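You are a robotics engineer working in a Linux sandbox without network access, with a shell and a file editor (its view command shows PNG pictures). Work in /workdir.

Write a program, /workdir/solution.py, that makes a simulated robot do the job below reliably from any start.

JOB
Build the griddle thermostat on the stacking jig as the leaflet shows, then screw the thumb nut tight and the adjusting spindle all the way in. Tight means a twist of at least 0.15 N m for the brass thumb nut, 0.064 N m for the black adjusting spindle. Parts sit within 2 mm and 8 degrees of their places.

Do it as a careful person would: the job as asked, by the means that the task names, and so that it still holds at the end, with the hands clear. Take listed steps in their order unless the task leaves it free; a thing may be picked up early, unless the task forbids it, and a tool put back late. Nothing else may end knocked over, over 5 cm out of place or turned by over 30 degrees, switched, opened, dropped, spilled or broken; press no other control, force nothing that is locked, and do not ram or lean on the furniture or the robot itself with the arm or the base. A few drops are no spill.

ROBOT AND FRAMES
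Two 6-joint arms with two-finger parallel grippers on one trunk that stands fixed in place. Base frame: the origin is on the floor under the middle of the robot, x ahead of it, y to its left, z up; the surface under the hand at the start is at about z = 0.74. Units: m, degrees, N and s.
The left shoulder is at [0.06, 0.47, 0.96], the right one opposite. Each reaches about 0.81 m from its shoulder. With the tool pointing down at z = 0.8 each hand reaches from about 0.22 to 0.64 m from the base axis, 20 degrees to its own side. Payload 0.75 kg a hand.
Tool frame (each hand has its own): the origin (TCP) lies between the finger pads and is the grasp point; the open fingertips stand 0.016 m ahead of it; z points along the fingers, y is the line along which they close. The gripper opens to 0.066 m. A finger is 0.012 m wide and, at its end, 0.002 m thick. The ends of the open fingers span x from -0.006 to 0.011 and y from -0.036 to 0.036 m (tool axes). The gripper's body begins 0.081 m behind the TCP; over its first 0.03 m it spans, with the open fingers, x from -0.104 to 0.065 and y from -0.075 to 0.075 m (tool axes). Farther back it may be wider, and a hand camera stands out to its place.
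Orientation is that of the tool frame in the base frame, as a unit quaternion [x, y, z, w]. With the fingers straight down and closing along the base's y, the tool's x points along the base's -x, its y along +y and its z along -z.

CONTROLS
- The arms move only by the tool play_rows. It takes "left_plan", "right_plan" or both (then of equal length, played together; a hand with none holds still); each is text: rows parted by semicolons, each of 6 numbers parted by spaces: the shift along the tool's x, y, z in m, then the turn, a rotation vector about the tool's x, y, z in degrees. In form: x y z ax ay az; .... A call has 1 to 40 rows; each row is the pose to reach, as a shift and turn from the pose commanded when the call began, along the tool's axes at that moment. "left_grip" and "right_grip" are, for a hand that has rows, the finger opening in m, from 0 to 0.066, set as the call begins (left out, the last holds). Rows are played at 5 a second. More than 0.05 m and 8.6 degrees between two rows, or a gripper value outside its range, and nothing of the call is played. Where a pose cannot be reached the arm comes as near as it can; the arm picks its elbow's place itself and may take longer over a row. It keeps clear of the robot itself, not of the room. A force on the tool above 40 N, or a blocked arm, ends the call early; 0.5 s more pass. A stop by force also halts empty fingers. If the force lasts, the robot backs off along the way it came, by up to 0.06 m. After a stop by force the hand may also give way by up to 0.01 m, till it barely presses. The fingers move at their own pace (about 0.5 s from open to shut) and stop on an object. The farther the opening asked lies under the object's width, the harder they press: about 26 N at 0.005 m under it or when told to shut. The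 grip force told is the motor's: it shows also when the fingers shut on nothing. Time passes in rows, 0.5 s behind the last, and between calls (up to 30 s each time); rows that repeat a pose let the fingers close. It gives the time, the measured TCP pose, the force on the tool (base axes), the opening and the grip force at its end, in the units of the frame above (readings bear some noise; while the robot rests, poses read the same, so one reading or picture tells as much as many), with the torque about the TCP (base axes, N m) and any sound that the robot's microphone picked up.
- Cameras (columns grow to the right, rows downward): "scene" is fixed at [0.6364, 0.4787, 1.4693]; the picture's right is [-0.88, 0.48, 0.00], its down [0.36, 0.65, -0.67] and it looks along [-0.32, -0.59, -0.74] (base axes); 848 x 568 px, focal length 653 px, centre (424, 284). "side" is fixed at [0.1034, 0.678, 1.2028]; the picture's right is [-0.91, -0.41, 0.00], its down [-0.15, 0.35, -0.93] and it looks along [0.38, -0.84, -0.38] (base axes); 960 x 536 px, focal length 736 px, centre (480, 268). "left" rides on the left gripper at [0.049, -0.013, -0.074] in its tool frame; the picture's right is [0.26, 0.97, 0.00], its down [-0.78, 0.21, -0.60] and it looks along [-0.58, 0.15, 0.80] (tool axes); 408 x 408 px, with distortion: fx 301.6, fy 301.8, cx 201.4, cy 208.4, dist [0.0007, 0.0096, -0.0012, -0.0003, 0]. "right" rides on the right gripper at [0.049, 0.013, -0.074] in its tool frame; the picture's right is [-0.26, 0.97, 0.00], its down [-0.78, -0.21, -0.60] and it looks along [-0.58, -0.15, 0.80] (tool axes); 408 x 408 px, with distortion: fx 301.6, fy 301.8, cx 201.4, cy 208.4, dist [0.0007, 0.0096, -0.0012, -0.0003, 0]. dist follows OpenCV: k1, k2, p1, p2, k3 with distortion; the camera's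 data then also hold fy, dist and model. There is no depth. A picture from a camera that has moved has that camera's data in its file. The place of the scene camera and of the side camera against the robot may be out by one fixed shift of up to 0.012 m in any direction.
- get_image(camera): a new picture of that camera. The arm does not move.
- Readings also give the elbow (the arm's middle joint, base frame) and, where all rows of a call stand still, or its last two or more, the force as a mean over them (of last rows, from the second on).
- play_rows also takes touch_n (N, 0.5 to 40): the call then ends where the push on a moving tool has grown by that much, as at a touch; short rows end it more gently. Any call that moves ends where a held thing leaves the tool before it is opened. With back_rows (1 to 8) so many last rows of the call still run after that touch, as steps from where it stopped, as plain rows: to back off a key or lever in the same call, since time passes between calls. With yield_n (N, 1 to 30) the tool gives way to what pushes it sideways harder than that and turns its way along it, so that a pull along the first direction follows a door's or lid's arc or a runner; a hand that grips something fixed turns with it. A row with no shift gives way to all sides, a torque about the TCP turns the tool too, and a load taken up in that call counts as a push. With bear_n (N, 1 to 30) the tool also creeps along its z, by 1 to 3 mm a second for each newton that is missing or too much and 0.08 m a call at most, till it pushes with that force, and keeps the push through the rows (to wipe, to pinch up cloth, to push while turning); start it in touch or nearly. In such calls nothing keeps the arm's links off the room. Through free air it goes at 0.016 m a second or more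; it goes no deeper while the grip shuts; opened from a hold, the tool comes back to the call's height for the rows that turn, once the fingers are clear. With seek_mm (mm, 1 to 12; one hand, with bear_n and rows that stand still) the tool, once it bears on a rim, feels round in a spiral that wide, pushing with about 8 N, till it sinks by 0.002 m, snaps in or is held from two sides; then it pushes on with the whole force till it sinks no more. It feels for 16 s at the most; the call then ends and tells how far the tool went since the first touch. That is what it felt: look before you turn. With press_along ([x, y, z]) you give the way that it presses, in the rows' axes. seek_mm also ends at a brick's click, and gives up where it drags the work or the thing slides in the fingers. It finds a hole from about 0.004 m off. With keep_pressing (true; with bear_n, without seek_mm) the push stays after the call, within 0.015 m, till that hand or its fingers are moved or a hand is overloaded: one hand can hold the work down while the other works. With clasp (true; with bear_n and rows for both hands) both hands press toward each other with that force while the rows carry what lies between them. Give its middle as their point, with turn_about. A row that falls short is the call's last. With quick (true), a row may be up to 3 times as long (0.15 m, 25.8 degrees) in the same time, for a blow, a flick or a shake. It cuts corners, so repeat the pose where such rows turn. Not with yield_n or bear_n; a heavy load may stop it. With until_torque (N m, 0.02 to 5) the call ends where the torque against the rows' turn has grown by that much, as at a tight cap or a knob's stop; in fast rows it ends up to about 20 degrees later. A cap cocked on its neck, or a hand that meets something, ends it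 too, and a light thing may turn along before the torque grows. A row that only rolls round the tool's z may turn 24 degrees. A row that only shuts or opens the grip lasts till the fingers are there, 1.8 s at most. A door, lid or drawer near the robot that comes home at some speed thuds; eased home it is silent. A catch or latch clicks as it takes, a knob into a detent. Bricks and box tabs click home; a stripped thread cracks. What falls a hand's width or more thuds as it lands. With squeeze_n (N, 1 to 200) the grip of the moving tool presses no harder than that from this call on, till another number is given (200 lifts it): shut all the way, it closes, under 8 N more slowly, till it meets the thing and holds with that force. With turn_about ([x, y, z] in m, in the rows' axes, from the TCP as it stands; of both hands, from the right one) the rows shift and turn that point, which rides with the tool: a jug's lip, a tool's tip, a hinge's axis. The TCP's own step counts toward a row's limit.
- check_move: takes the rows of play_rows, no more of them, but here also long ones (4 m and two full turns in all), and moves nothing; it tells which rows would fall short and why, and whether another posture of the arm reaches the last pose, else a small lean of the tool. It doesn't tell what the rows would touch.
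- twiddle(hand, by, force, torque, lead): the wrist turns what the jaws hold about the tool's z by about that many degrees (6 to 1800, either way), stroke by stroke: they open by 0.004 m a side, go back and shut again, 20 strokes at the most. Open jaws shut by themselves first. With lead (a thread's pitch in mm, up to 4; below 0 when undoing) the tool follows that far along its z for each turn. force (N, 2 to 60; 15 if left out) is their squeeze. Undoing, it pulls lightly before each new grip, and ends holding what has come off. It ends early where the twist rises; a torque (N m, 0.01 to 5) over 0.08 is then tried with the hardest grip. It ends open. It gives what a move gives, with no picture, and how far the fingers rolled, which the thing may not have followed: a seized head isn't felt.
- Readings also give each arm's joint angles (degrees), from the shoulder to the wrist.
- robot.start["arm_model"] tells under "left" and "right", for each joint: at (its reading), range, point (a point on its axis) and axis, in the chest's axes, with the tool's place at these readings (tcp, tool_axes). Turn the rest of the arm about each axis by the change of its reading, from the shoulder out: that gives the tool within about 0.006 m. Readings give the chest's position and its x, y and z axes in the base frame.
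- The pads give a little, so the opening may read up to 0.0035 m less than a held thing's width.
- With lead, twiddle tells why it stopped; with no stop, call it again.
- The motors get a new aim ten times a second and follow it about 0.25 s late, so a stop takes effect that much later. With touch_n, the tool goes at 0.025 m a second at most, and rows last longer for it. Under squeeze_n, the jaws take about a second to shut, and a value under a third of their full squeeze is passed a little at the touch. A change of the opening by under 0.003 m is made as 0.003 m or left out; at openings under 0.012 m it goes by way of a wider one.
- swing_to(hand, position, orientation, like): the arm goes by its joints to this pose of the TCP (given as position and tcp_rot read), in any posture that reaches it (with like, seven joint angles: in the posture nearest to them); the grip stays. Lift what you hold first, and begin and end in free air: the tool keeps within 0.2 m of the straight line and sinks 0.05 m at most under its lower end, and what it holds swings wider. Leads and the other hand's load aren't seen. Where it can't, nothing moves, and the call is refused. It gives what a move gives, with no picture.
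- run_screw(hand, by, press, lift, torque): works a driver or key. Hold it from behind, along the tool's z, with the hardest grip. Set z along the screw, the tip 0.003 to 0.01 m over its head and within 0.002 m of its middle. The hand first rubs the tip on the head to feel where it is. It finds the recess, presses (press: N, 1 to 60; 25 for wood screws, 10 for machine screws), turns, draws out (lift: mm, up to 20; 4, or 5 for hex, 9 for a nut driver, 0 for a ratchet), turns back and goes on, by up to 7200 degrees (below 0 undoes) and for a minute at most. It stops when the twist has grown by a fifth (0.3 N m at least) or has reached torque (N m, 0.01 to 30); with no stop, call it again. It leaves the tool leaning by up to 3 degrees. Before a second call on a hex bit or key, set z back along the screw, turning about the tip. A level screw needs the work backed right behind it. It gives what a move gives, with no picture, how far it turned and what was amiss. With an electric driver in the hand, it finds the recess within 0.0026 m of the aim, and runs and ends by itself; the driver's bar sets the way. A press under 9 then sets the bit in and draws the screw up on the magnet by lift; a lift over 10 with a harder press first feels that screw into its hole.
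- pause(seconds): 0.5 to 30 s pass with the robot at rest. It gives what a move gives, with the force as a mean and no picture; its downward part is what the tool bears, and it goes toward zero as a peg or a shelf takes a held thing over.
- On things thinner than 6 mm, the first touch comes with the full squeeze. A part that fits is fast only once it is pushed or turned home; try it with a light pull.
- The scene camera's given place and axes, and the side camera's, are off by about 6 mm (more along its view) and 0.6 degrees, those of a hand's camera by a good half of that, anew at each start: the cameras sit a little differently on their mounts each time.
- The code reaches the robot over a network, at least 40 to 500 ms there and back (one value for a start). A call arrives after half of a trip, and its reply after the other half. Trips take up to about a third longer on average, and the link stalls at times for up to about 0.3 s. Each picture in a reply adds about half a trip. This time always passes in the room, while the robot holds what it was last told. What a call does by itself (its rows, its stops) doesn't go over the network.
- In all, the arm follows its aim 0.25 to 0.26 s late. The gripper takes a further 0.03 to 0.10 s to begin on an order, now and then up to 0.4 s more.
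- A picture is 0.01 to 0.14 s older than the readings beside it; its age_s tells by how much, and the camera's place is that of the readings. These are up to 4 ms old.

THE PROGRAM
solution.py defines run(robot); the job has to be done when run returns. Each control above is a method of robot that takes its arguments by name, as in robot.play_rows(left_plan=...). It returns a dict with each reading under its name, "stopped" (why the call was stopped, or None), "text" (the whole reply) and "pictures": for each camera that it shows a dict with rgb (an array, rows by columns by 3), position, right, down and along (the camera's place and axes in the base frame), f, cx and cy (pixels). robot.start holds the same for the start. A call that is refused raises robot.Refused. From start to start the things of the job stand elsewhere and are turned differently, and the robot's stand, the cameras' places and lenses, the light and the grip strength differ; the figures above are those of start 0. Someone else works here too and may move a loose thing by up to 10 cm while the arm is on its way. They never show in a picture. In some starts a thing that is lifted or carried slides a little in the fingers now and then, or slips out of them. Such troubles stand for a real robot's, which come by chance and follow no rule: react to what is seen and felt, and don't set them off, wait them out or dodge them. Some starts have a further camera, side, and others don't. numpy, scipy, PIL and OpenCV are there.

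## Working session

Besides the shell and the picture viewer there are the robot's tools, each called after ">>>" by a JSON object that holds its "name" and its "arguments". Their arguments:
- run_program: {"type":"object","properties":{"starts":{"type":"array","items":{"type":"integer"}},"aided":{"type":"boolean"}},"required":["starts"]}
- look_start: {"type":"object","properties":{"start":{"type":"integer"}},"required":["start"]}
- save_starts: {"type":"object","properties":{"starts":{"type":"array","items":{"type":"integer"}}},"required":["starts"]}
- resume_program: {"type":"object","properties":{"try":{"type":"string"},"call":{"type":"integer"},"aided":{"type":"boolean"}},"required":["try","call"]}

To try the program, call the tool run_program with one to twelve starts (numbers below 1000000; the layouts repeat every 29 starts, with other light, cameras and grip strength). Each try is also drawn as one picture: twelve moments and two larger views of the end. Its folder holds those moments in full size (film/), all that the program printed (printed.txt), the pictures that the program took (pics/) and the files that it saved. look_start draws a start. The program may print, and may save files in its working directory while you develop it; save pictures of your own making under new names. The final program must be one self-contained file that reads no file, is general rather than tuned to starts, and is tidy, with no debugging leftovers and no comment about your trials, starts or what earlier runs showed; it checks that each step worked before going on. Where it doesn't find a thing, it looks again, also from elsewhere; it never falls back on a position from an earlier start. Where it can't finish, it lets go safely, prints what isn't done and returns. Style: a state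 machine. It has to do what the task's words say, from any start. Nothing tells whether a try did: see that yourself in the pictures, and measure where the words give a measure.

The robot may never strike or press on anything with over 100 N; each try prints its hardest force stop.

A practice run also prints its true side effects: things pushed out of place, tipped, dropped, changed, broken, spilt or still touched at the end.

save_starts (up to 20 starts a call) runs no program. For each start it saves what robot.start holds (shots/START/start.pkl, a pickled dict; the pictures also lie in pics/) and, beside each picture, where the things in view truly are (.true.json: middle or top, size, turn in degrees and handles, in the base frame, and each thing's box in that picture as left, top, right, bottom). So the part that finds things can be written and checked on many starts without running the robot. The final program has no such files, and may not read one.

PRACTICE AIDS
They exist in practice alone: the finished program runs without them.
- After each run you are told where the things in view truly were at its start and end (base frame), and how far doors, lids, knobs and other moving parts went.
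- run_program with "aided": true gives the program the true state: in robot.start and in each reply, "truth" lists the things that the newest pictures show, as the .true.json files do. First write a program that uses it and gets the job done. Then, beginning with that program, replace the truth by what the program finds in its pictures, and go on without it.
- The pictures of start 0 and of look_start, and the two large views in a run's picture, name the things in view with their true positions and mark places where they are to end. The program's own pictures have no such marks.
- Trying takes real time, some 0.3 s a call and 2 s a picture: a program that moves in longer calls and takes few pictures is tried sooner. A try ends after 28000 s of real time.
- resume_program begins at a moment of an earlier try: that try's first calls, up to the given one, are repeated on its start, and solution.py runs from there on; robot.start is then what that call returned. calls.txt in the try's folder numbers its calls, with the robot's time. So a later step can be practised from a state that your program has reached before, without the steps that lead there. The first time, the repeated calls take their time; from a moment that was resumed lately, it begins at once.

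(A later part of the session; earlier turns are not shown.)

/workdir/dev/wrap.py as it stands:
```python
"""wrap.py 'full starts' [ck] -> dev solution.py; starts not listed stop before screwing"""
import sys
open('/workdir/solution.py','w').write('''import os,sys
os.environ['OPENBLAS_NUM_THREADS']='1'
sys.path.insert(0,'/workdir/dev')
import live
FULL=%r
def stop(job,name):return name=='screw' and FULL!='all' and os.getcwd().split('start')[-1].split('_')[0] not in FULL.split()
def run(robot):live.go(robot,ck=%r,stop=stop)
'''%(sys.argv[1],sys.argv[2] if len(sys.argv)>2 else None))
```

>>> {"name": "run_program", "arguments": {"starts": [145,146,147,148,149,150,151,152,153,154]}}

```text
start 145: the program ran to its end; ended at 1891 s after 795 calls; force stops 0; side effects: none; picture: runs/030_start145/film.png
truly, at the start (base frame, m): stud bracket middle [0.36, -0.109, 0.762], turned -14.0 degrees; grey bimetal strip middle [0.43, 0.177, 0.762], turned -90.0 degrees; brown ceramic tube middle [0.395, -0.013, 0.753], turned -175.0 degrees; white ceramic ring middle [0.549, -0.11, 0.744], turned 30.0 degrees; brass contact spring middle [0.472, 0.184, 0.762], turned -90.0 degrees; white ceramic ring middle [0.366, -0.159, 0.744], turned 169.0 degrees; copper contact spring middle [0.319, 0.043, 0.746], turned 100.0 degrees; white ceramic ring middle [0.385, -0.309, 0.744], turned -8.0 degrees; steel top bridge middle [0.456, -0.235, 0.763], turned -88.0 degrees; brass thumb nut middle [0.587, -0.242, 0.746], turned -34.0 degrees; black adjusting spindle middle [0.528, 0.043, 0.749], turned 97.0 degrees; leaflet middle [0.712, 0.025, 0.873], turned -89.0 degrees
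truly, at the end (base frame, m): stud bracket middle [0.492, -0.025, 0.776], turned -91.0 degrees; grey bimetal strip middle [0.491, -0.028, 0.761], turned -91.0 degrees; brown ceramic tube middle [0.492, -0.009, 0.771], turned 126.0 degrees; white ceramic ring middle [0.492, -0.008, 0.78], turned -57.0 degrees; brass contact spring middle [0.492, -0.017, 0.771], turned -91.0 degrees; white ceramic ring middle [0.492, -0.009, 0.762], turned 125.0 degrees; copper contact spring middle [0.492, -0.021, 0.778], turned -91.0 degrees; white ceramic ring middle [0.492, -0.009, 0.771], turned -127.0 degrees; steel top bridge middle [0.491, -0.036, 0.789], turned -91.0 degrees; brass thumb nut middle [0.492, -0.009, 0.792], turned 155.0 degrees; black adjusting spindle middle [0.491, -0.052, 0.795], turned 164.0 degrees

start 146: the program ran to its end; ended at 2024 s after 740 calls; force stops 0; side effects: none; picture: runs/030_start146/film.png
truly, at the start (base frame, m): stud bracket middle [0.507, -0.122, 0.762], turned -155.0 degrees; grey bimetal strip middle [0.43, 0.177, 0.762], turned -90.0 degrees; brown ceramic tube middle [0.427, 0.052, 0.753], turned 12.0 degrees; white ceramic ring middle [0.475, 0.071, 0.744], turned 49.0 degrees; brass contact spring middle [0.472, 0.184, 0.762], turned -90.0 degrees; white ceramic ring middle [0.364, -0.276, 0.744], turned 97.0 degrees; copper contact spring middle [0.31, 0.068, 0.746], turned 100.0 degrees; white ceramic ring middle [0.586, -0.061, 0.744], turned -68.0 degrees; steel top bridge middle [0.475, -0.23, 0.763], turned -69.0 degrees; brass thumb nut middle [0.217, -0.056, 0.746], turned -111.0 degrees; black adjusting spindle middle [0.349, -0.04, 0.749], turned -94.0 degrees
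truly, at the end (base frame, m): stud bracket middle [0.492, -0.025, 0.776], turned -91.0 degrees; grey bimetal strip middle [0.492, -0.028, 0.761], turned -90.0 degrees; brown ceramic tube middle [0.492, -0.009, 0.771], turned -35.0 degrees; white ceramic ring middle [0.492, -0.009, 0.78], turned 97.0 degrees; brass contact spring middle [0.492, -0.017, 0.771], turned -91.0 degrees; white ceramic ring middle [0.492, -0.009, 0.762], turned 18.0 degrees; copper contact spring middle [0.492, -0.021, 0.778], turned -90.0 degrees; white ceramic ring middle [0.492, -0.009, 0.771], turned -54.0 degrees; steel top bridge middle [0.491, -0.037, 0.789], turned -91.0 degrees; brass thumb nut middle [0.492, -0.009, 0.792], turned 90.0 degrees; black adjusting spindle middle [0.49, -0.052, 0.795], turned 164.0 degrees

start 147: the program ran to its end; ended at 2039 s after 807 calls; force stops 0; side effects: none; picture: runs/030_start147/film.png
truly, at the start (base frame, m): stud bracket middle [0.294, -0.009, 0.762], turned -78.0 degrees; grey bimetal strip middle [0.48, 0.177, 0.762], turned -90.0 degrees; brown ceramic tube middle [0.337, -0.104, 0.753], turned -9.0 degrees; white ceramic ring middle [0.432, -0.106, 0.744], turned 156.0 degrees; brass contact spring middle [0.522, 0.184, 0.762], turned -90.0 degrees; white ceramic ring middle [0.574, -0.345, 0.744], turned -7.0 degrees; copper contact spring middle [0.407, 0.078, 0.746], turned 101.0 degrees; white ceramic ring middle [0.631, -0.171, 0.744], turned -107.0 degrees; steel top bridge middle [0.526, -0.233, 0.763], turned -86.0 degrees; brass thumb nut middle [0.475, -0.059, 0.746], turned -174.0 degrees; black adjusting spindle middle [0.394, -0.2, 0.749], turned -9.0 degrees; leaflet middle [0.736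, 0.082, 0.873], turned -97.0 degrees
truly, at the end (base frame, m): stud bracket middle [0.542, -0.025, 0.776], turned -91.0 degrees; grey bimetal strip middle [0.541, -0.029, 0.761], turned -90.0 degrees; brown ceramic tube middle [0.542, -0.009, 0.771], turned -55.0 degrees; white ceramic ring middle [0.542, -0.009, 0.762], turned 129.0 degrees; brass contact spring middle [0.542, -0.017, 0.771], turned -92.0 degrees; white ceramic ring middle [0.543, -0.009, 0.771], turned 164.0 degrees; copper contact spring middle [0.542, -0.021, 0.778], turned -91.0 degrees; white ceramic ring middle [0.542, -0.009, 0.78], turned -117.0 degrees; steel top bridge middle [0.541, -0.036, 0.789], turned -91.0 degrees; brass thumb nut middle [0.542, -0.009, 0.792], turned 130.0 degrees; black adjusting spindle middle [0.54, -0.052, 0.795], turned 99.0 degrees

start 148: the program ran to its end; ended at 2108 s after 807 calls; force stops 0; side effects: none; picture: runs/030_start148/film.png
truly, at the start (base frame, m): stud bracket middle [0.327, -0.013, 0.762], turned -106.0 degrees; grey bimetal strip middle [0.43, 0.127, 0.762], turned -90.0 degrees; brown ceramic tube middle [0.369, -0.124, 0.753], turned 97.0 degrees; white ceramic ring middle [0.634, -0.032, 0.744], turned -67.0 degrees; brass contact spring middle [0.472, 0.134, 0.762], turned -90.0 degrees; white ceramic ring middle [0.538, -0.406, 0.744], turned -143.0 degrees; copper contact spring middle [0.442, -0.041, 0.746], turned -74.0 degrees; white ceramic ring middle [0.39, -0.454, 0.744], turned 171.0 degrees; steel top bridge middle [0.491, -0.284, 0.754], turned -90.0 degrees; brass thumb nut middle [0.427, -0.069, 0.746], turned 27.0 degrees; black adjusting spindle middle [0.579, -0.021, 0.749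], turned -63.0 degrees
truly, at the end (base frame, m): stud bracket middle [0.492, -0.075, 0.776], turned -91.0 degrees; grey bimetal strip middle [0.492, -0.079, 0.761], turned -91.0 degrees; brown ceramic tube middle [0.492, -0.059, 0.771], turned -18.0 degrees; white ceramic ring middle [0.492, -0.059, 0.78], turned -127.0 degrees; brass contact spring middle [0.492, -0.067, 0.771], turned -91.0 degrees; white ceramic ring middle [0.492, -0.059, 0.771], turned 161.0 degrees; copper contact spring middle [0.492, -0.071, 0.778], turned -91.0 degrees; white ceramic ring middle [0.492, -0.059, 0.762], turned 89.0 degrees; steel top bridge middle [0.491, -0.087, 0.789], turned -91.0 degrees; brass thumb nut middle [0.492, -0.059, 0.792], turned -55.0 degrees; black adjusting spindle middle [0.491, -0.103, 0.795], turned 63.0 degrees
thread: stopped in row 5 (right hand): the held thing left the tool; the commanded pose is now the measured one
thread: stopped in row 10 (right hand): the held thing left the tool; the commanded pose is now the measured one

start 149: the program ran to its end; ended at 1963 s after 797 calls; force stops 0; side effects: none; picture: runs/030_start149/film.png
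truly, at the start (base frame, m): stud bracket middle [0.586, -0.26, 0.762], turned 76.0 degrees; grey bimetal strip middle [0.43, 0.177, 0.762], turned -90.0 degrees; brown ceramic tube middle [0.381, -0.347, 0.753], turned 25.0 degrees; white ceramic ring middle [0.305, 0.016, 0.744], turned 143.0 degrees; brass contact spring middle [0.472, 0.184, 0.762], turned -90.0 degrees; white ceramic ring middle [0.371, -0.246, 0.744], turned 19.0 degrees; copper contact spring middle [0.327, 0.108, 0.746], turned 133.0 degrees; white ceramic ring middle [0.416, 0.038, 0.744], turned -12.0 degrees; steel top bridge middle [0.462, -0.236, 0.763], turned -81.0 degrees; brass thumb nut middle [0.387, -0.131, 0.746], turned 86.0 degrees; black adjusting spindle middle [0.587, -0.003, 0.749], turned -158.0 degrees
truly, at the end (base frame, m): stud bracket middle [0.492, -0.025, 0.776], turned -91.0 degrees; grey bimetal strip middle [0.491, -0.028, 0.761], turned -90.0 degrees; brown ceramic tube middle [0.492, -0.009, 0.771], turned -46.0 degrees; white ceramic ring middle [0.492, -0.009, 0.762], turned 54.0 degrees; brass contact spring middle [0.491, -0.017, 0.771], turned -90.0 degrees; white ceramic ring middle [0.492, -0.009, 0.771], turned -39.0 degrees; copper contact spring middle [0.492, -0.021, 0.778], turned -91.0 degrees; white ceramic ring middle [0.492, -0.01, 0.78], turned -82.0 degrees; steel top bridge middle [0.491, -0.036, 0.789], turned -91.0 degrees; brass thumb nut middle [0.492, -0.009, 0.792], turned -97.0 degrees; black adjusting spindle middle [0.49, -0.052, 0.795], turned 13.0 degrees

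start 150: the program ran to its end; ended at 1772 s after 767 calls; force stops 0; side effects: none; picture: runs/030_start150/film.png
truly, at the start (base frame, m): stud bracket middle [0.592, -0.081, 0.762], turned 64.0 degrees; grey bimetal strip middle [0.43, 0.177, 0.762], turned -90.0 degrees; brown ceramic tube middle [0.551, -0.008, 0.753], turned 59.0 degrees; white ceramic ring middle [0.402, 0.024, 0.744], turned -170.0 degrees; brass contact spring middle [0.472, 0.184, 0.762], turned -90.0 degrees; white ceramic ring middle [0.268, -0.145, 0.744], turned 34.0 degrees; copper contact spring middle [0.563, 0.187, 0.746], turned -69.0 degrees; white ceramic ring middle [0.306, -0.074, 0.744], turned -63.0 degrees; steel top bridge middle [0.458, -0.242, 0.763], turned -89.0 degrees; brass thumb nut middle [0.286, -0.214, 0.746], turned -144.0 degrees; black adjusting spindle middle [0.419, -0.156, 0.749], turned -176.0 degrees
truly, at the end (base frame, m): stud bracket middle [0.492, -0.025, 0.776], turned -91.0 degrees; grey bimetal strip middle [0.491, -0.029, 0.761], turned -91.0 degrees; brown ceramic tube middle [0.492, -0.009, 0.771], turned 49.0 degrees; white ceramic ring middle [0.492, -0.01, 0.771], turned 175.0 degrees; brass contact spring middle [0.492, -0.017, 0.771], turned -90.0 degrees; white ceramic ring middle [0.492, -0.009, 0.78], turned -167.0 degrees; copper contact spring middle [0.492, -0.022, 0.778], turned -90.0 degrees; white ceramic ring middle [0.492, -0.009, 0.762], turned -90.0 degrees; steel top bridge middle [0.491, -0.037, 0.789], turned -91.0 degrees; brass thumb nut middle [0.492, -0.009, 0.792], turned -10.0 degrees; black adjusting spindle middle [0.49, -0.053, 0.795], turned 179.0 degrees
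lay_down: stopped in row 16 (right hand): the held thing left the tool; the commanded pose is now the measured one

start 151: the program ran to its end; ended at 1851 s after 744 calls; force stops 0; side effects: none; picture: runs/030_start151/film.png
truly, at the start (base frame, m): stud bracket middle [0.568, -0.101, 0.762], turned 95.0 degrees; grey bimetal strip middle [0.43, 0.127, 0.762], turned -90.0 degrees; brown ceramic tube middle [0.454, -0.381, 0.753], turned 21.0 degrees; white ceramic ring middle [0.364, -0.01, 0.744], turned -166.0 degrees; brass contact spring middle [0.468, 0.134, 0.762], turned -87.0 degrees; white ceramic ring middle [0.417, -0.062, 0.744], turned 135.0 degrees; copper contact spring middle [0.367, 0.059, 0.746], turned 66.0 degrees; white ceramic ring middle [0.327, -0.101, 0.744], turned 176.0 degrees; steel top bridge middle [0.473, -0.267, 0.763], turned -80.0 degrees; brass thumb nut middle [0.392, -0.19, 0.746], turned 60.0 degrees; black adjusting spindle middle [0.427, -0.169, 0.752], turned -22.0 degrees; leaflet middle [0.743, -0.08, 0.873], turned -99.0 degrees
truly, at the end (base frame, m): stud bracket middle [0.492, -0.075, 0.776], turned -91.0 degrees; grey bimetal strip middle [0.492, -0.079, 0.761], turned -91.0 degrees; brown ceramic tube middle [0.492, -0.059, 0.771], turned -52.0 degrees; white ceramic ring middle [0.492, -0.059, 0.78], turned 14.0 degrees; brass contact spring middle [0.492, -0.067, 0.771], turned -91.0 degrees; white ceramic ring middle [0.492, -0.059, 0.771], turned 58.0 degrees; copper contact spring middle [0.492, -0.071, 0.778], turned -92.0 degrees; white ceramic ring middle [0.492, -0.058, 0.762], turned -114.0 degrees; steel top bridge middle [0.491, -0.086, 0.789], turned -91.0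 degrees; brass thumb nut middle [0.492, -0.059, 0.792], turned 168.0 degrees; black adjusting spindle middle [0.491, -0.102, 0.795], turned 144.0 degrees

start 152: the program ran to its end; ended at 1869 s after 896 calls; force stops 0; side effects: none; picture: runs/030_start152/film.png
truly, at the start (base frame, m): stud bracket middle [0.231, -0.336, 0.762], turned -93.0 degrees; grey bimetal strip middle [0.43, 0.127, 0.762], turned -90.0 degrees; brown ceramic tube middle [0.286, -0.412, 0.753], turned -126.0 degrees; white ceramic ring middle [0.546, -0.017, 0.744], turned 100.0 degrees; brass contact spring middle [0.472, 0.134, 0.762], turned -90.0 degrees; white ceramic ring middle [0.55, -0.145, 0.744], turned -165.0 degrees; copper contact spring middle [0.308, -0.067, 0.746], turned 6.0 degrees; white ceramic ring middle [0.449, -0.445, 0.744], turned 102.0 degrees; steel top bridge middle [0.492, -0.285, 0.758], turned -78.0 degrees; brass thumb nut middle [0.353, -0.317, 0.746], turned -15.0 degrees; black adjusting spindle middle [0.459, -0.084, 0.756], turned -130.0 degrees; leaflet middle [0.697, -0.063, 0.873], turned -89.0 degrees
truly, at the end (base frame, m): stud bracket middle [0.492, -0.075, 0.776], turned -90.0 degrees; grey bimetal strip middle [0.492, -0.08, 0.761], turned -92.0 degrees; brown ceramic tube middle [0.493, -0.06, 0.77], turned 167.0 degrees; white ceramic ring middle [0.494, -0.059, 0.78], turned 168.0 degrees; brass contact spring middle [0.492, -0.067, 0.771], turned -91.0 degrees; white ceramic ring middle [0.492, -0.06, 0.771], turned -45.0 degrees; copper contact spring middle [0.493, -0.071, 0.778], turned -91.0 degrees; white ceramic ring middle [0.493, -0.06, 0.762], turned 33.0 degrees; steel top bridge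 middle [0.492, -0.285, 0.758], turned -78.0 degrees; brass thumb nut middle [0.353, -0.317, 0.746], turned -15.0 degrees; black adjusting spindle middle [0.43, -0.118, 0.749], turned -169.0 degrees
Not done: bridge, nut, spindle

start 153: the program ran to its end; ended at 1993 s after 813 calls; force stops 0; side effects: none; picture: runs/030_start153/film.png
truly, at the start (base frame, m): stud bracket middle [0.347, -0.066, 0.762], turned -30.0 degrees; grey bimetal strip middle [0.43, 0.177, 0.762], turned -90.0 degrees; brown ceramic tube middle [0.436, 0.023, 0.746], turned -129.0 degrees; white ceramic ring middle [0.613, -0.359, 0.744], turned -144.0 degrees; brass contact spring middle [0.472, 0.184, 0.762], turned -90.0 degrees; white ceramic ring middle [0.548, -0.111, 0.744], turned 23.0 degrees; copper contact spring middle [0.334, 0.099, 0.746], turned -83.0 degrees; white ceramic ring middle [0.547, 0.068, 0.744], turned -105.0 degrees; steel top bridge middle [0.476, -0.227, 0.763], turned -100.0 degrees; brass thumb nut middle [0.279, -0.327, 0.746], turned 148.0 degrees; black adjusting spindle middle [0.488, 0.096, 0.752], turned -75.0 degrees; leaflet middle [0.695, 0.007, 0.873], turned -93.0 degrees
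truly, at the end (base frame, m): stud bracket middle [0.492, -0.025, 0.776], turned -91.0 degrees; grey bimetal strip middle [0.491, -0.029, 0.761], turned -90.0 degrees; brown ceramic tube middle [0.492, -0.009, 0.771], turned 103.0 degrees; white ceramic ring middle [0.491, -0.009, 0.762], turned 34.0 degrees; brass contact spring middle [0.492, -0.017, 0.771], turned -89.0 degrees; white ceramic ring middle [0.492, -0.009, 0.78], turned 38.0 degrees; copper contact spring middle [0.492, -0.021, 0.778], turned -89.0 degrees; white ceramic ring middle [0.492, -0.009, 0.771], turned -96.0 degrees; steel top bridge middle [0.491, -0.036, 0.789], turned -91.0 degrees; brass thumb nut middle [0.492, -0.009, 0.792], turned -17.0 degrees; black adjusting spindle middle [0.491, -0.052, 0.795], turned 120.0 degrees

start 154: the program ran to its end; ended at 1914 s after 809 calls; force stops 0; side effects: none; picture: runs/030_start154/film.png
truly, at the start (base frame, m): stud bracket middle [0.314, -0.191, 0.762], turned 34.0 degrees; grey bimetal strip middle [0.43, 0.177, 0.762], turned -90.0 degrees; brown ceramic tube middle [0.414, -0.039, 0.753], turned 109.0 degrees; white ceramic ring middle [0.338, 0.016, 0.744], turned -153.0 degrees; brass contact spring middle [0.472, 0.184, 0.762], turned -90.0 degrees; white ceramic ring middle [0.474, 0.07, 0.744], turned 19.0 degrees; copper contact spring middle [0.565, -0.047, 0.746], turned 105.0 degrees; white ceramic ring middle [0.59, -0.124, 0.744], turned -95.0 degrees; steel top bridge middle [0.462, -0.235, 0.763], turned -80.0 degrees; brass thumb nut middle [0.333, -0.385, 0.746], turned 122.0 degrees; black adjusting spindle middle [0.582, -0.206, 0.749], turned 122.0 degrees; leaflet middle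 [0.758, -0.018, 0.873], turned -90.0 degrees
truly, at the end (base frame, m): stud bracket middle [0.492, -0.025, 0.776], turned -91.0 degrees; grey bimetal strip middle [0.492, -0.029, 0.761], turned -90.0 degrees; brown ceramic tube middle [0.492, -0.009, 0.771], turned -21.0 degrees; white ceramic ring middle [0.492, -0.01, 0.762], turned -50.0 degrees; brass contact spring middle [0.492, -0.017, 0.771], turned -88.0 degrees; white ceramic ring middle [0.492, -0.01, 0.78], turned 75.0 degrees; copper contact spring middle [0.493, -0.021, 0.778], turned -90.0 degrees; white ceramic ring middle [0.492, -0.01, 0.771], turned -72.0 degrees; steel top bridge middle [0.491, -0.037, 0.789], turned -91.0 degrees; brass thumb nut middle [0.492, -0.009, 0.792], turned -22.0 degrees; black adjusting spindle middle [0.49, -0.053, 0.795], turned 156.0 degrees
```

```bash
cd /workdir; ls runs/030_start152 runs/030_start152/film; cat runs/030_start152/printed.txt; ls runs/030_start152/pics | wc -l; tail -150 runs/030_start152/calls.txt | cut -c1-110 | awk 'NR%3==0'
```

```text
runs/030_start152:
calls.txt
film
film.png
pics
printed.txt
solution.py

runs/030_start152/film:
00_0s.png
01_46s.png
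02_90s.png
03_165s.png
04_267s.png
05_428s.png
06_623s.png
07_903s.png
08_1060s.png
09_1315s.png
10_1536s.png
11_1869s.png
Not done: bridge, nut, spindle
512
749 1536.1 s get_image
752 1541.8 s get_image
755 1547.9 s get_image
758 1559.4 s play_rows
761 1564.5 s play_rows
764 1568.7 s play_rows
767 1573.0 s play_rows
770 1578.6 s play_rows
773 1584.5 s play_rows
776 1590.1 s play_rows
779 1594.0 s play_rows
782 1599.7 s play_rows
785 1603.5 s play_rows
788 1618.0 s play_rows
791 1627.8 s play_rows
794 1634.2 s play_rows
797 1640.5 s play_rows
800 1649.8 s play_rows
803 1654.5 s play_rows
806 1661.6 s play_rows
809 1674.1 s play_rows
812 1677.8 s play_rows
815 1688.3 s play_rows
818 1691.7 s get_image
821 1703.9 s swing_to
824 1707.4 s swing_to
827 1719.0 s play_rows
830 1723.3 s play_rows
833 1727.7 s play_rows
836 1733.6 s play_rows
839 1739.3 s play_rows
842 1745.3 s play_rows
845 1751.0 s play_rows
848 1758.6 s swing_to
851 1764.0 s swing_to
854 1768.2 s swing_to
857 1772.4 s swing_to
860 1778.2 s swing_to
863 1784.0 s swing_to
866 1789.7 s swing_to
869 1793.6 s swing_to
872 1799.5 s swing_to
875 1803.1 s swing_to
878 1817.1 s swing_to
881 1821.7 s swing_to
884 1834.8 s play_rows
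887 1844.5 s play_rows
890 1849.0 s get_image
893 1859.8 s swing_to
896 1868.8 s swing_to
```

View /workdir/runs/030_start152/film.png

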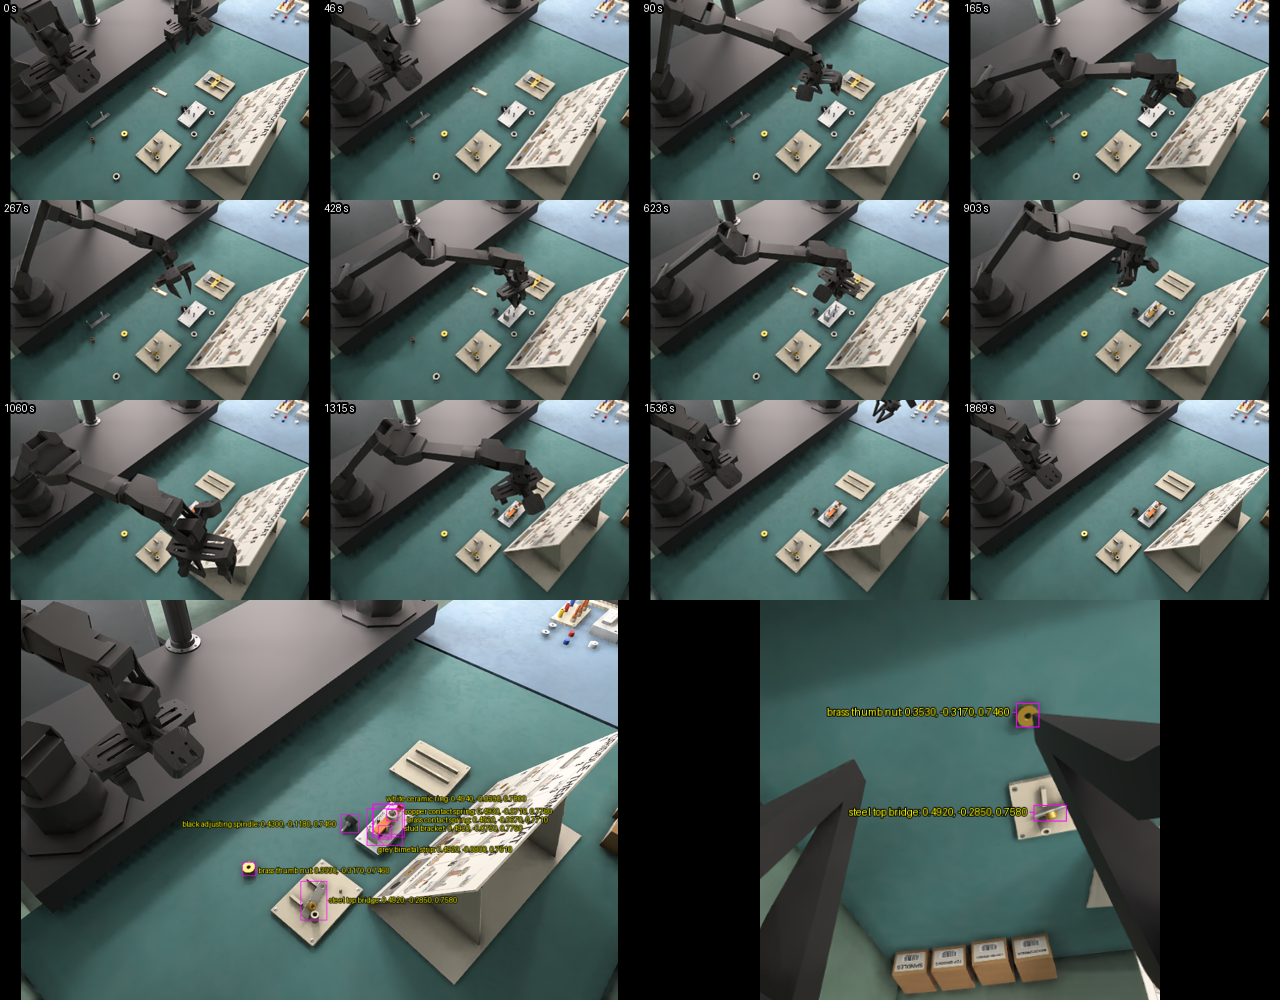

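```bash
cd /workdir && python3 - <<'E'
import glob,cv2,numpy as np
F=sorted(glob.glob('runs/030_start152/pics/*.png'))
print(len(F),F[-1])
G=F[-78:]
ims=[cv2.putText(cv2.resize(cv2.imread(f),(150,150),interpolation=cv2.INTER_AREA),f.split('/')[-1][:5],(2,12),0,.45,(0,255,255),1) for f in G]
ims+=[ims[0]*0]*(-len(ims)%10)
cv2.imwrite('v/a.png',np.vstack([np.hstack(ims[i:i+10]) for i in range(0,len(ims),10)]))
E
grep -n "" runs/030_start152/calls.txt | sed -n 640,700p | awk '{printf "%s %s %s; ",$1,$2,$4}'
```

```text
256 runs/030_start152/pics/956_right.png
640:640 1275.2 swing_to; 641:641 1275.3 get_image; 642:642 1278.5 play_rows; 643:643 1279.3 swing_to; 644:644 1279.5 get_image; 645:645 1289.6 play_rows; 646:646 1292.2 play_rows; 647:647 1293.0 swing_to; 648:648 1293.1 get_image; 649:649 1301.9 play_rows; 650:650 1305.5 play_rows; 651:651 1306.3 swing_to; 652:652 1306.5 get_image; 653:653 1315.2 play_rows; 654:654 1316.1 swing_to; 655:655 1316.2 get_image; 656:656 1326.0 play_rows; 657:657 1326.8 swing_to; 658:658 1334.2 play_rows; 659:659 1335.1 swing_to; 660:660 1335.2 get_image; 661:661 1338.6 play_rows; 662:662 1339.6 swing_to; 663:663 1339.8 get_image; 664:664 1344.0 play_rows; 665:665 1344.9 swing_to; 666:666 1345.0 get_image; 667:667 1349.9 play_rows; 668:668 1350.7 swing_to; 669:669 1350.8 get_image; 670:670 1355.5 play_rows; 671:671 1356.4 swing_to; 672:672 1356.5 get_image; 673:673 1361.8 play_rows; 674:674 1362.6 swing_to; 675:675 1362.7 get_image; 676:676 1367.5 play_rows; 677:677 1368.5 swing_to; 678:678 1374.4 play_rows; 679:679 1375.2 swing_to; 680:680 1375.3 get_image; 681:681 1379.6 play_rows; 682:682 1380.4 swing_to; 683:683 1380.6 get_image; 684:684 1383.9 play_rows; 685:685 1384.7 swing_to; 686:686 1384.8 get_image; 687:687 1388.1 play_rows; 688:688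 1388.9 swing_to; 689:689 1389.1 get_image; 690:690 1393.8 play_rows; 691:691 1394.6 swing_to; 692:692 1394.7 get_image; 693:693 1399.6 play_rows; 694:694 1400.4 swing_to; 695:695 1400.5 get_image; 696:696 1405.2 play_rows; 697:697 1406.0 swing_to; 698:698 1406.1 get_image; 699:699 1409.1 play_rows; 700:700 1409.9 swing_to; 
```

View /workdir/v/a.png

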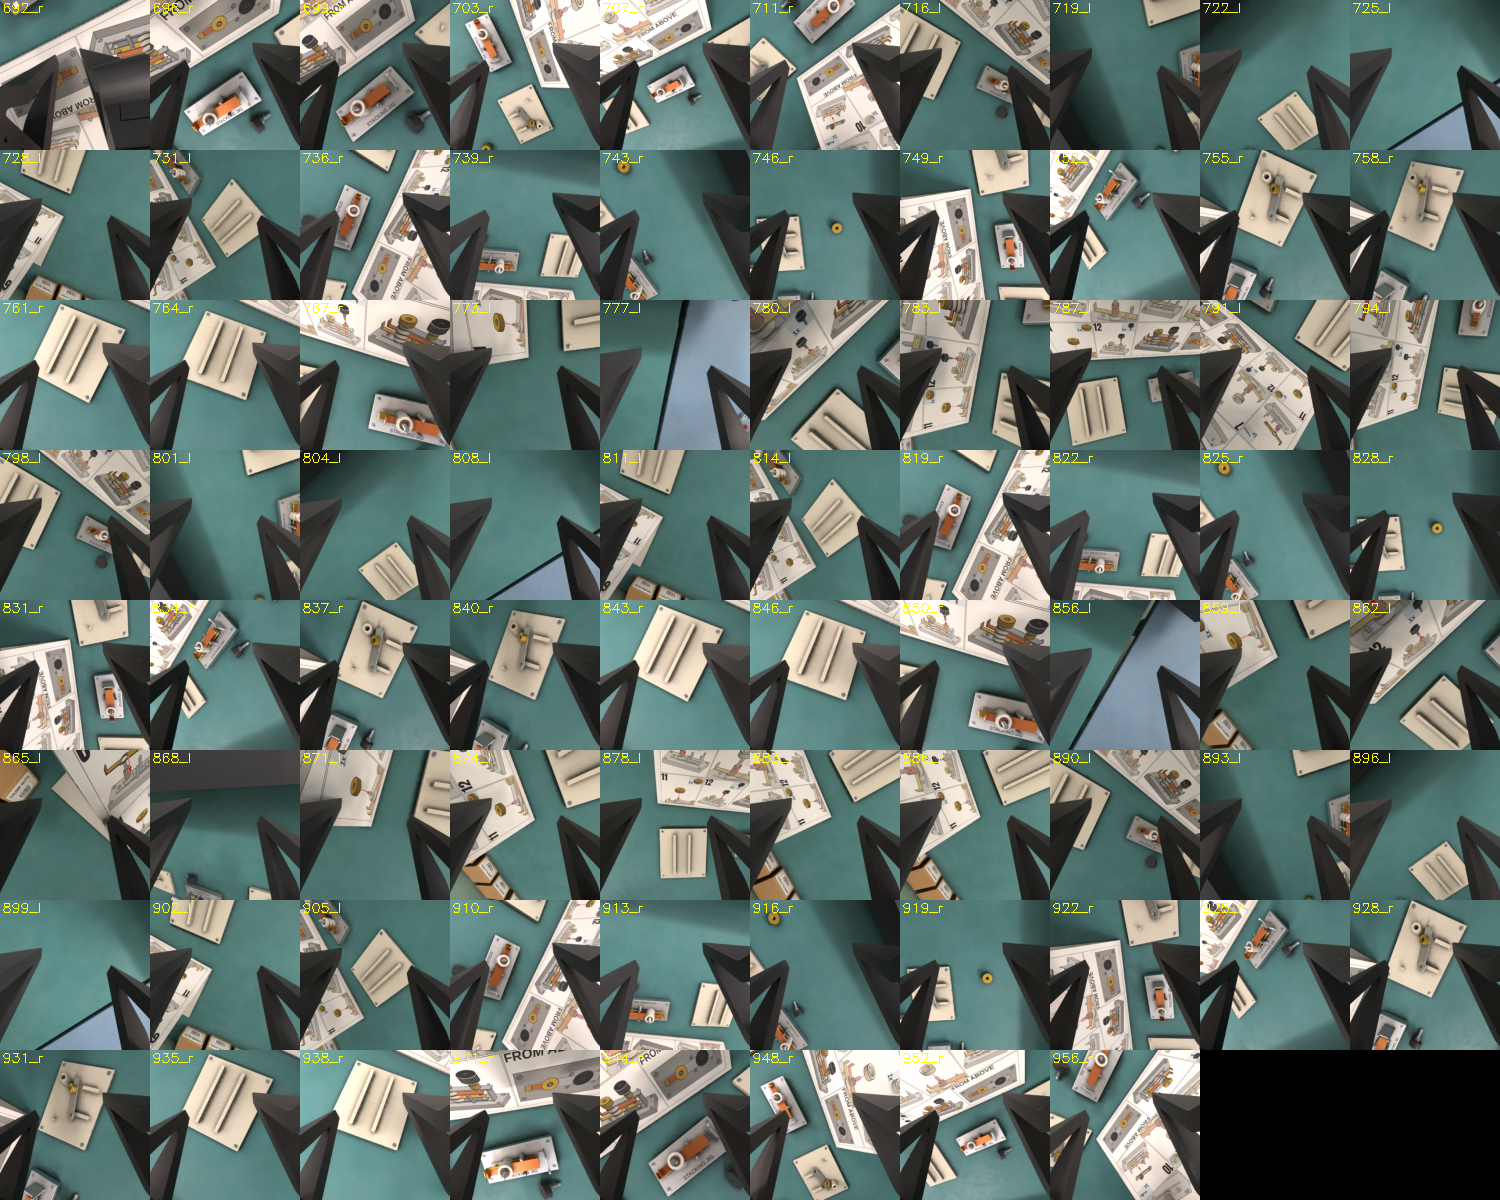

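```bash
cd /workdir && python3 dev/wrap.py none && cat solution.py && cat dev/ck.py dev/lk.py dev/story.sh
```

```text
import os,sys
os.environ['OPENBLAS_NUM_THREADS']='1'
sys.path.insert(0,'/workdir/dev')
import live
FULL='none'
def stop(job,name):return name=='screw' and FULL!='all' and os.getcwd().split('start')[-1].split('_')[0] not in FULL.split()
def run(robot):live.go(robot,ck=None,stop=stop)
"""helpers: load checkpoints and looks offline"""
import live
from lib import *
def load_ck(path):
    r=live.Un(open(path,"rb")).load();live.JOB[0]=r[0];return r
def looks(run):
    f=open('/workdir/runs/'+run+'/looks.pkl','rb')
    while 1:
        try:yield pickle.load(f)
        except Exception:return
def view_of(l):
    n,cur,jpg,T,ff,c,th,arm,tool,op=l[:10]
    return View(dict(rgb=cv2.imdecode(jpg,1),f=ff,cx=c[0],cy=c[1],right=T[:3,0],down=T[:3,1],along=T[:3,2],position=T[:3,3]))
from builtins import print
"""lk.py RUNDIR i j k ... -> v/a.png with overlays"""
from lib import *
d=glob.glob('/workdir/runs/'+sys.argv[1]+'*')[-1] if '/' not in sys.argv[1] else sys.argv[1];want=[a for a in sys.argv[2:] if a[0]!='-'];f=open(d+'/looks.pkl','rb');ims={};raw='-r' in sys.argv;big='-b' in sys.argv
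while 1:
    try:n,cur,jpg,T,ff,c,th,arm,tool,op=pickle.load(f)
    except Exception:break
    if str(n) in want:
        v=View(dict(rgb=cv2.imdecode(jpg,1),f=ff,cx=c[0],cy=c[1],right=T[:3,0],down=T[:3,1],along=T[:3,2],position=T[:3,3]))
        B=[(SHAPES[k],P) for k,P in th if k!='leaflet']+[(FINGERS[s][0],tool@pose([0,s*op/2,0])) for s in(-1,1)]
        im=draw(v,[] if raw else B,2);im=im[100:660,128:688] if not big else cv2.resize(im,(560,560),interpolation=cv2.INTER_AREA)
        im=np.ascontiguousarray(im);cv2.putText(im,'%d %s'%(n,cur),(5,18),0,.6,(255,255,0),2);ims[str(n)]=im
grid([ims[w] for w in want if w in ims],min(3,len(ims)),'/workdir/v/a.png')
#!/bin/bash
# story.sh RUN_start kind [nth] : compact story of one step
grep -vE "^    (look|glide)|STROKE|presence|finds" /workdir/runs/$1/log.txt | awk -v k="$2" '/^==/{f=($6==k)} f' | sed -e 's/ cpu[0-9]*//' -e "s/\[{.*//" | cut -c1-${3:-135} | awk '/^    dip/{printf "%s%s%s%s%s; ", $2,$4,$5" ",$6" ",$7; d=1; next} /^== (choose|locate|plan|route|accept|check)/{next} {if(d)print ""; d=0; print}'
```

>>> {"name": "run_program", "arguments": {"starts": [152]}}

```text
start 152: the program ran to its end; ended at 1764 s after 862 calls; force stops 0; side effects: none; picture: runs/031_start152/film.png
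truly, at the start (base frame, m): stud bracket middle [0.231, -0.336, 0.762], turned -93.0 degrees; grey bimetal strip middle [0.43, 0.127, 0.762], turned -90.0 degrees; brown ceramic tube middle [0.286, -0.412, 0.753], turned -126.0 degrees; white ceramic ring middle [0.546, -0.017, 0.744], turned 100.0 degrees; brass contact spring middle [0.472, 0.134, 0.762], turned -90.0 degrees; white ceramic ring middle [0.55, -0.145, 0.744], turned -165.0 degrees; copper contact spring middle [0.308, -0.067, 0.746], turned 6.0 degrees; white ceramic ring middle [0.449, -0.445, 0.744], turned 102.0 degrees; steel top bridge middle [0.492, -0.285, 0.758], turned -78.0 degrees; brass thumb nut middle [0.353, -0.317, 0.746], turned -15.0 degrees; black adjusting spindle middle [0.459, -0.084, 0.756], turned -130.0 degrees; leaflet middle [0.697, -0.063, 0.873], turned -89.0 degrees
truly, at the end (base frame, m): stud bracket middle [0.492, -0.075, 0.776], turned -90.0 degrees; grey bimetal strip middle [0.492, -0.08, 0.761], turned -89.0 degrees; brown ceramic tube middle [0.491, -0.06, 0.77], turned 163.0 degrees; white ceramic ring middle [0.491, -0.06, 0.78], turned 170.0 degrees; brass contact spring middle [0.492, -0.067, 0.771], turned -91.0 degrees; white ceramic ring middle [0.491, -0.06, 0.771], turned -57.0 degrees; copper contact spring middle [0.491, -0.072, 0.778], turned -89.0 degrees; white ceramic ring middle [0.491, -0.059, 0.762], turned 55.0 degrees; steel top bridge middle [0.491, -0.088, 0.79], turned -90.0 degrees; brass thumb nut middle [0.492, -0.059, 0.799], turned -124.0 degrees; black adjusting spindle middle [0.43, -0.118, 0.749], turned -169.0 degrees; leaflet middle [0.74, -0.062, 0.873], turned -78.0 degrees
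/workdir/src/f_arm.py:74: RuntimeWarning: invalid value encountered in arccos
  true_bend, faded, turn = np.arccos(np.minimum(elbow_cosine(wrist + self.shift), 1)), 0, 8 * DEG
left ['nut', 'spindle'] n 862 cpu 169 MB 261 repeats {'0survey_parts': 2, '0pick': 3, '0route': 3, '0lay_down': 2, '1pick': 2, '1route': 2, '8push': 2, '8pass_over': 2, '8survey_parts': 2, '8pick': 2}
```

```bash
cd /workdir && grep -vE "^    (look|glide)|STROKE|presence" runs/031_start152/log.txt | sed -e "s/\[{.*//" | cut -c1-260 | awk '/^==/{f=($6=="bridge")} f' | head -120; grep -n "leaflet" runs/031_start152/log.txt | head -5 | cut -c1-200
```

```text
== choose n621 t1271 cpu117 bridge 
== locate n621 t1271 cpu117 bridge bridge
     finds [758.3 -292.2 770.5] y5 t118 c0.70 e0.64 w0.91 | [762.5 -291.5 774.0] y4 t59 c0.63 e0.56 w0.84 | [756.8 -292.0 748.8] y-4 t144 c0.65 e0.51 w0.80
   find 1 in 2 : bridge [758.3 -292.2 770.5] y5 t118 0.8s
== plan n627 t1281 cpu118 bridge bridge
== push n627 t1281 cpu118 bridge bridge
== pass_over n627 t1281 cpu119 bridge bridge
== choose n627 t1281 cpu119 bridge bridge
== survey_parts n627 t1281 cpu119 bridge bridge
   find 3 in 16 : nut [353.3 -319.1 746.6] y-6 t0; spindle [432.5 -121.3 749.3] y85 t67; bridge [493.0 -289.1 758.4] y-78 t43 7.0s
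== choose n679 t1381 cpu131 bridge bridge
== locate n679 t1381 cpu131 bridge bridge
     finds [687.2 -285.8 748.3] y-3 t144 c0.62 e0.53 w0.80 | [693.4 -287.8 744.0] y-4 t169 c0.60 e0.53 w0.80 | [685.4 -286.5 750.1] y176 t169 c0.55 e0.54 w0.80
   find 1 in 2 : bridge [687.2 -285.8 748.3] y-3 t144 0.8s
== plan n685 t1400 cpu132 bridge bridge
   carry hand right score -26.2 tip [58.0 0.0 4.1] z [ 0.26 -0.    0.97] w16 to [659.2 -288.2 747.8] y-3
== pick n685 t1400 cpu133 bridge bridge
== locate n689 t1412 cpu133 bridge bridge
     finds [723.9 -276.9 745.9] y12 t0 c0.66 e0.42 w0.74 | [718.2 -276.5 763.8] y-168 t118 c0.63 e0.45 w0.70 | [725.7 -276.4 746.0] y-167 t0 c0.53 e0.41 w0.70
   find 1 in 2 :  0.8s
     finds [724.1 -276.5 750.2] y-169 t128 c0.56 e0.63 w0.86 | [724.1 -276.5 750.8] y-169 t128 c0.55 e0.60 w0.83 | [723.5 -276.7 750.3] y10 t129 c0.54 e0.55 w0.81
   find 1 in 3 : bridge [724.1 -276.5 750.2] y-169 t128 1.4s
== plan n707 t1454 cpu136 bridge bridge
== push n707 t1454 cpu136 bridge bridge
== pass_over n707 t1454 cpu138 bridge bridge
== choose n707 t1454 cpu138 bridge bridge
== survey_parts n707 t1454 cpu138 bridge bridge
   find 3 in 16 : nut [353.1 -319.0 746.6] y-8 t0; spindle [432.6 -121.1 749.2] y84 t67 9.1s
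   find 1 in 19 :  2.6s
   find 1 in 22 : bridge [493.2 -289.0 758.1] y-79 t43 3.7s
== choose n780 t1621 cpu161 bridge bridge
== locate n780 t1621 cpu161 bridge bridge
     finds [493.1 -288.9 758.9] y-78 t43 c0.27 e0.62 w0.82 | [493.3 -289.0 758.2] y-79 t42 c0.27 e0.64 w0.81 | [709.3 -284.8 744.0] y177 t169 c0.45 e0.49 w0.73
   find 1 in 2 : bridge [493.1 -288.9 758.9] y-78 t43 1.2s
== plan n788 t1644 cpu163 bridge bridge
   carry goal right score -5.3 tip [44.0 0.0 5.0] z [ 0.17  0.3  -0.94] w15 to [495.4 -62.6 784.0] y-91
== pick n788 t1644 cpu164 bridge bridge
== route n799 t1666 cpu164 bridge bridge
   carry goal right score -0.3 tip [43.6 -0.7 5.4] z [ 0.17  0.29 -0.94] w15 to [495.4 -62.6 784.0] y-91
== thread n799 t1666 cpu165 bridge bridge
    dip True trims 6 [-1.3 -0.7 -3.9] F [-3.2 -3.1 1.3]
== lower n815 t1689 cpu166 bridge bridge
== check n820 t1697 cpu166 bridge bridge
CHECK bridge [-0.1 0.6 0.6 0.1 0.8 0.4] accept []
== accept n824 t1704 cpu166 bridge bridge
4:   find 1 in 18 : leaflet [701.1 -60.0 872.9] y-89 t0 0.9s
```

View /workdir/runs/030_start152/film/08_1060s.png

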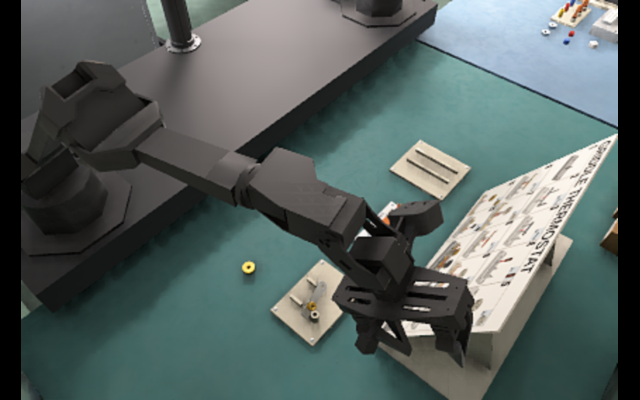

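```bash
cd /workdir && grep -nE "^   find|^== (survey|pick|push)" runs/031_start152/log.txt | sed -e 's/ring [^;]*;//g' | cut -c1-330 | head -24; awk '/^== locate n621/,/^== choose n780/' runs/031_start152/log.txt | grep -E "^==|look|glide" | cut -c1-150
```

```text
2:== survey_fixtures n2 t2 cpu1 bracket 
3:   find 1 in 18 : jig [494.8 -78.5 759.8] y-90 t0 2.8s
4:   find 1 in 18 : leaflet [701.1 -60.0 872.9] y-89 t0 0.9s
5:   find 2 in 18 : rack [476.3 122.0 748.7] y-91 t0; tray [492.8 -283.6 755.7] y-90 t0 3.9s
7:== survey_parts n71 t165 cpu16 bracket 
8:   find 11 in 22 : copper [310.6 -68.8 747.0] y5 t3; brass [476.6 130.4 762.7] y-91 t1;   bimetal [434.6 124.3 761.7] y-90 t0; tube [285.8 -413.4 753.0] y-0 t0; bracket [765.1 -346.3 749.8] y-28 t107; bridge [671.1 -284.8 750.6] y-9 t98; spindle [461.9 -87.3 756.5] y-15 t102; nut [352.9 -318.8 748.0] y-8 t5; ring [448.1 -448.3
14:   find 1 in 2 : spindle [461.8 -87.2 756.1] y-39 t102 0.7s
19:== pick n89 t222 cpu40 bracket spindle
43:   find 1 in 2 :  0.3s
48:   find 1 in 3 :  0.5s
49:== survey_parts n127 t306 cpu42 bracket 
50:   find 11 in 16 : copper [310.6 -68.4 746.3] y5 t3;   brass [476.6 130.3 762.8] y-91 t1;  bimetal [434.6 124.1 761.9] y-91 t0; spindle [432.4 -121.2 750.1] y28 t67; tube [285.4 -413.4 753.0] y3 t0; bridge [493.2 -289.2 758.5] y-79 t43; nut [353.3 -319.0 746.6] y-13 t0 16.6s
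51:   find 1 in 19 :  1.8s
52:   find 1 in 22 :  1.9s
53:   find 1 in 25 :  2.2s
54:   find 1 in 27 : bracket [231.0 -336.7 762.4] y-94 t0 2.3s
60:   find 1 in 2 : bracket [231.4 -336.6 762.0] y-94 t0 0.7s
65:== pick n229 t560 cpu76 bracket bracket
88:   find 1 in 2 : bracket [390.1 -81.7 762.1] y60 t0 0.8s
93:== pick n257 t623 cpu78 bracket bracket
130:   find 1 in 2 : bimetal [434.7 124.0 761.9] y-91 t0 0.8s
135:== pick n299 t693 cpu92 bimetal bimetal
158:   find 1 in 2 : bimetal [435.6 137.2 761.8] y-90 t0 0.7s
163:== pick n328 t764 cpu96 bimetal bimetal
== locate n621 t1271 cpu117 bridge bridge
    look 268 r cam [-0.1 -0.4 0.2 -0.0 0.0 -0.0] part [0.0 0.0 0.0 0.0 0.0 0.0] 
    look 269 r cam [0.1 -0.1 0.1 -0.1 -0.0 -0.0] part [0.0 0.0 0.0 0.0 0.0 0.0] 
    look 270 r cam [-0.1 -0.3 0.2 -0.0 0.0 -0.0] part [0.0 0.0 0.0 0.0 0.0 0.0] 
    look 271 r cam [0.1 -0.1 0.1 -0.0 -0.0 0.0] part [0.0 0.0 0.0 0.0 0.0 0.0] 
== plan n627 t1281 cpu118 bridge bridge
== push n627 t1281 cpu118 bridge bridge
== pass_over n627 t1281 cpu119 bridge bridge
== choose n627 t1281 cpu119 bridge bridge
== survey_parts n627 t1281 cpu119 bridge bridge
== choose n679 t1381 cpu131 bridge bridge
== locate n679 t1381 cpu131 bridge bridge
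    look 304 r cam [0.2 0.1 0.1 -0.0 -0.0 0.0] part [0.0 0.0 0.0 0.0 0.0 0.0] 
    look 305 r cam [0.1 -0.1 0.2 -0.0 -0.0 -0.1] part [0.0 0.0 0.0 0.0 0.0 0.0] 
    look 306 r cam [0.2 0.1 0.1 -0.0 -0.0 0.0] part [0.0 0.0 0.0 0.0 0.0 0.0] 
    look 307 r cam [0.0 -0.1 0.2 -0.1 -0.0 -0.1] part [0.0 0.0 0.0 0.0 0.0 0.0] 
== plan n685 t1400 cpu132 bridge bridge
== pick n685 t1400 cpu133 bridge bridge
    glide n688 r err [3.8 -3.5 6.8 0.1 -0.8 -0.3] F [5.7 0.3 1.4] op 25.3 ease 22
    look 308 r cam [-0.0 -0.0 -0.0 -0.0 -0.0 -0.0] part [0.0 0.0 0.0 0.0 -0.0 0.0] *bridg 0.11
== locate n689 t1412 cpu133 bridge bridge
    glide n690 r err [0.5 0.2 1.0 -0.0 -0.1 0.1] F [10.3 1.5 -1.6] op 25.2 ease 22
    look 309 r cam [0.0 -0.0 0.0 0.0 0.0 0.0] part [0.0 0.0 0.0 0.0 0.0 0.0] 
    look 310 r cam [0.0 0.0 0.0 -0.0 0.0 -0.0] part [0.0 0.0 0.0 0.0 0.0 0.0] 
    look 311 r cam [0.0 0.0 -0.0 0.0 -0.0 -0.0] part [0.0 0.0 0.0 0.0 0.0 0.0] 
    look 312 r cam [0.0 -0.1 0.1 0.0 -0.0 0.0] part [0.0 0.0 0.0 0.0 0.0 0.0] 
    look 313 r cam [0.1 0.0 -0.0 0.0 -0.0 -0.0] part [0.0 0.0 0.0 0.0 0.0 0.0] 
    look 314 r cam [0.0 -0.1 -0.1 0.0 -0.0 -0.0] part [0.0 0.0 0.0 0.0 0.0 0.0] 
    look 315 r cam [0.1 -0.0 0.1 0.0 -0.0 0.1] part [0.0 0.0 0.0 0.0 0.0 0.0] 
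    look 316 r cam [0.1 0.1 -0.0 0.0 -0.0 0.0] part [0.0 0.0 0.0 0.0 0.0 0.0] 
== plan n707 t1454 cpu136 bridge bridge
== push n707 t1454 cpu136 bridge bridge
== pass_over n707 t1454 cpu138 bridge bridge
== choose n707 t1454 cpu138 bridge bridge
== survey_parts n707 t1454 cpu138 bridge bridge
== choose n780 t1621 cpu161 bridge bridge
```

```bash
cd /workdir/dev && python3 lk.py 031_start152 268 269 304 305 308 313 -b -r
```

```text
(no output)
```

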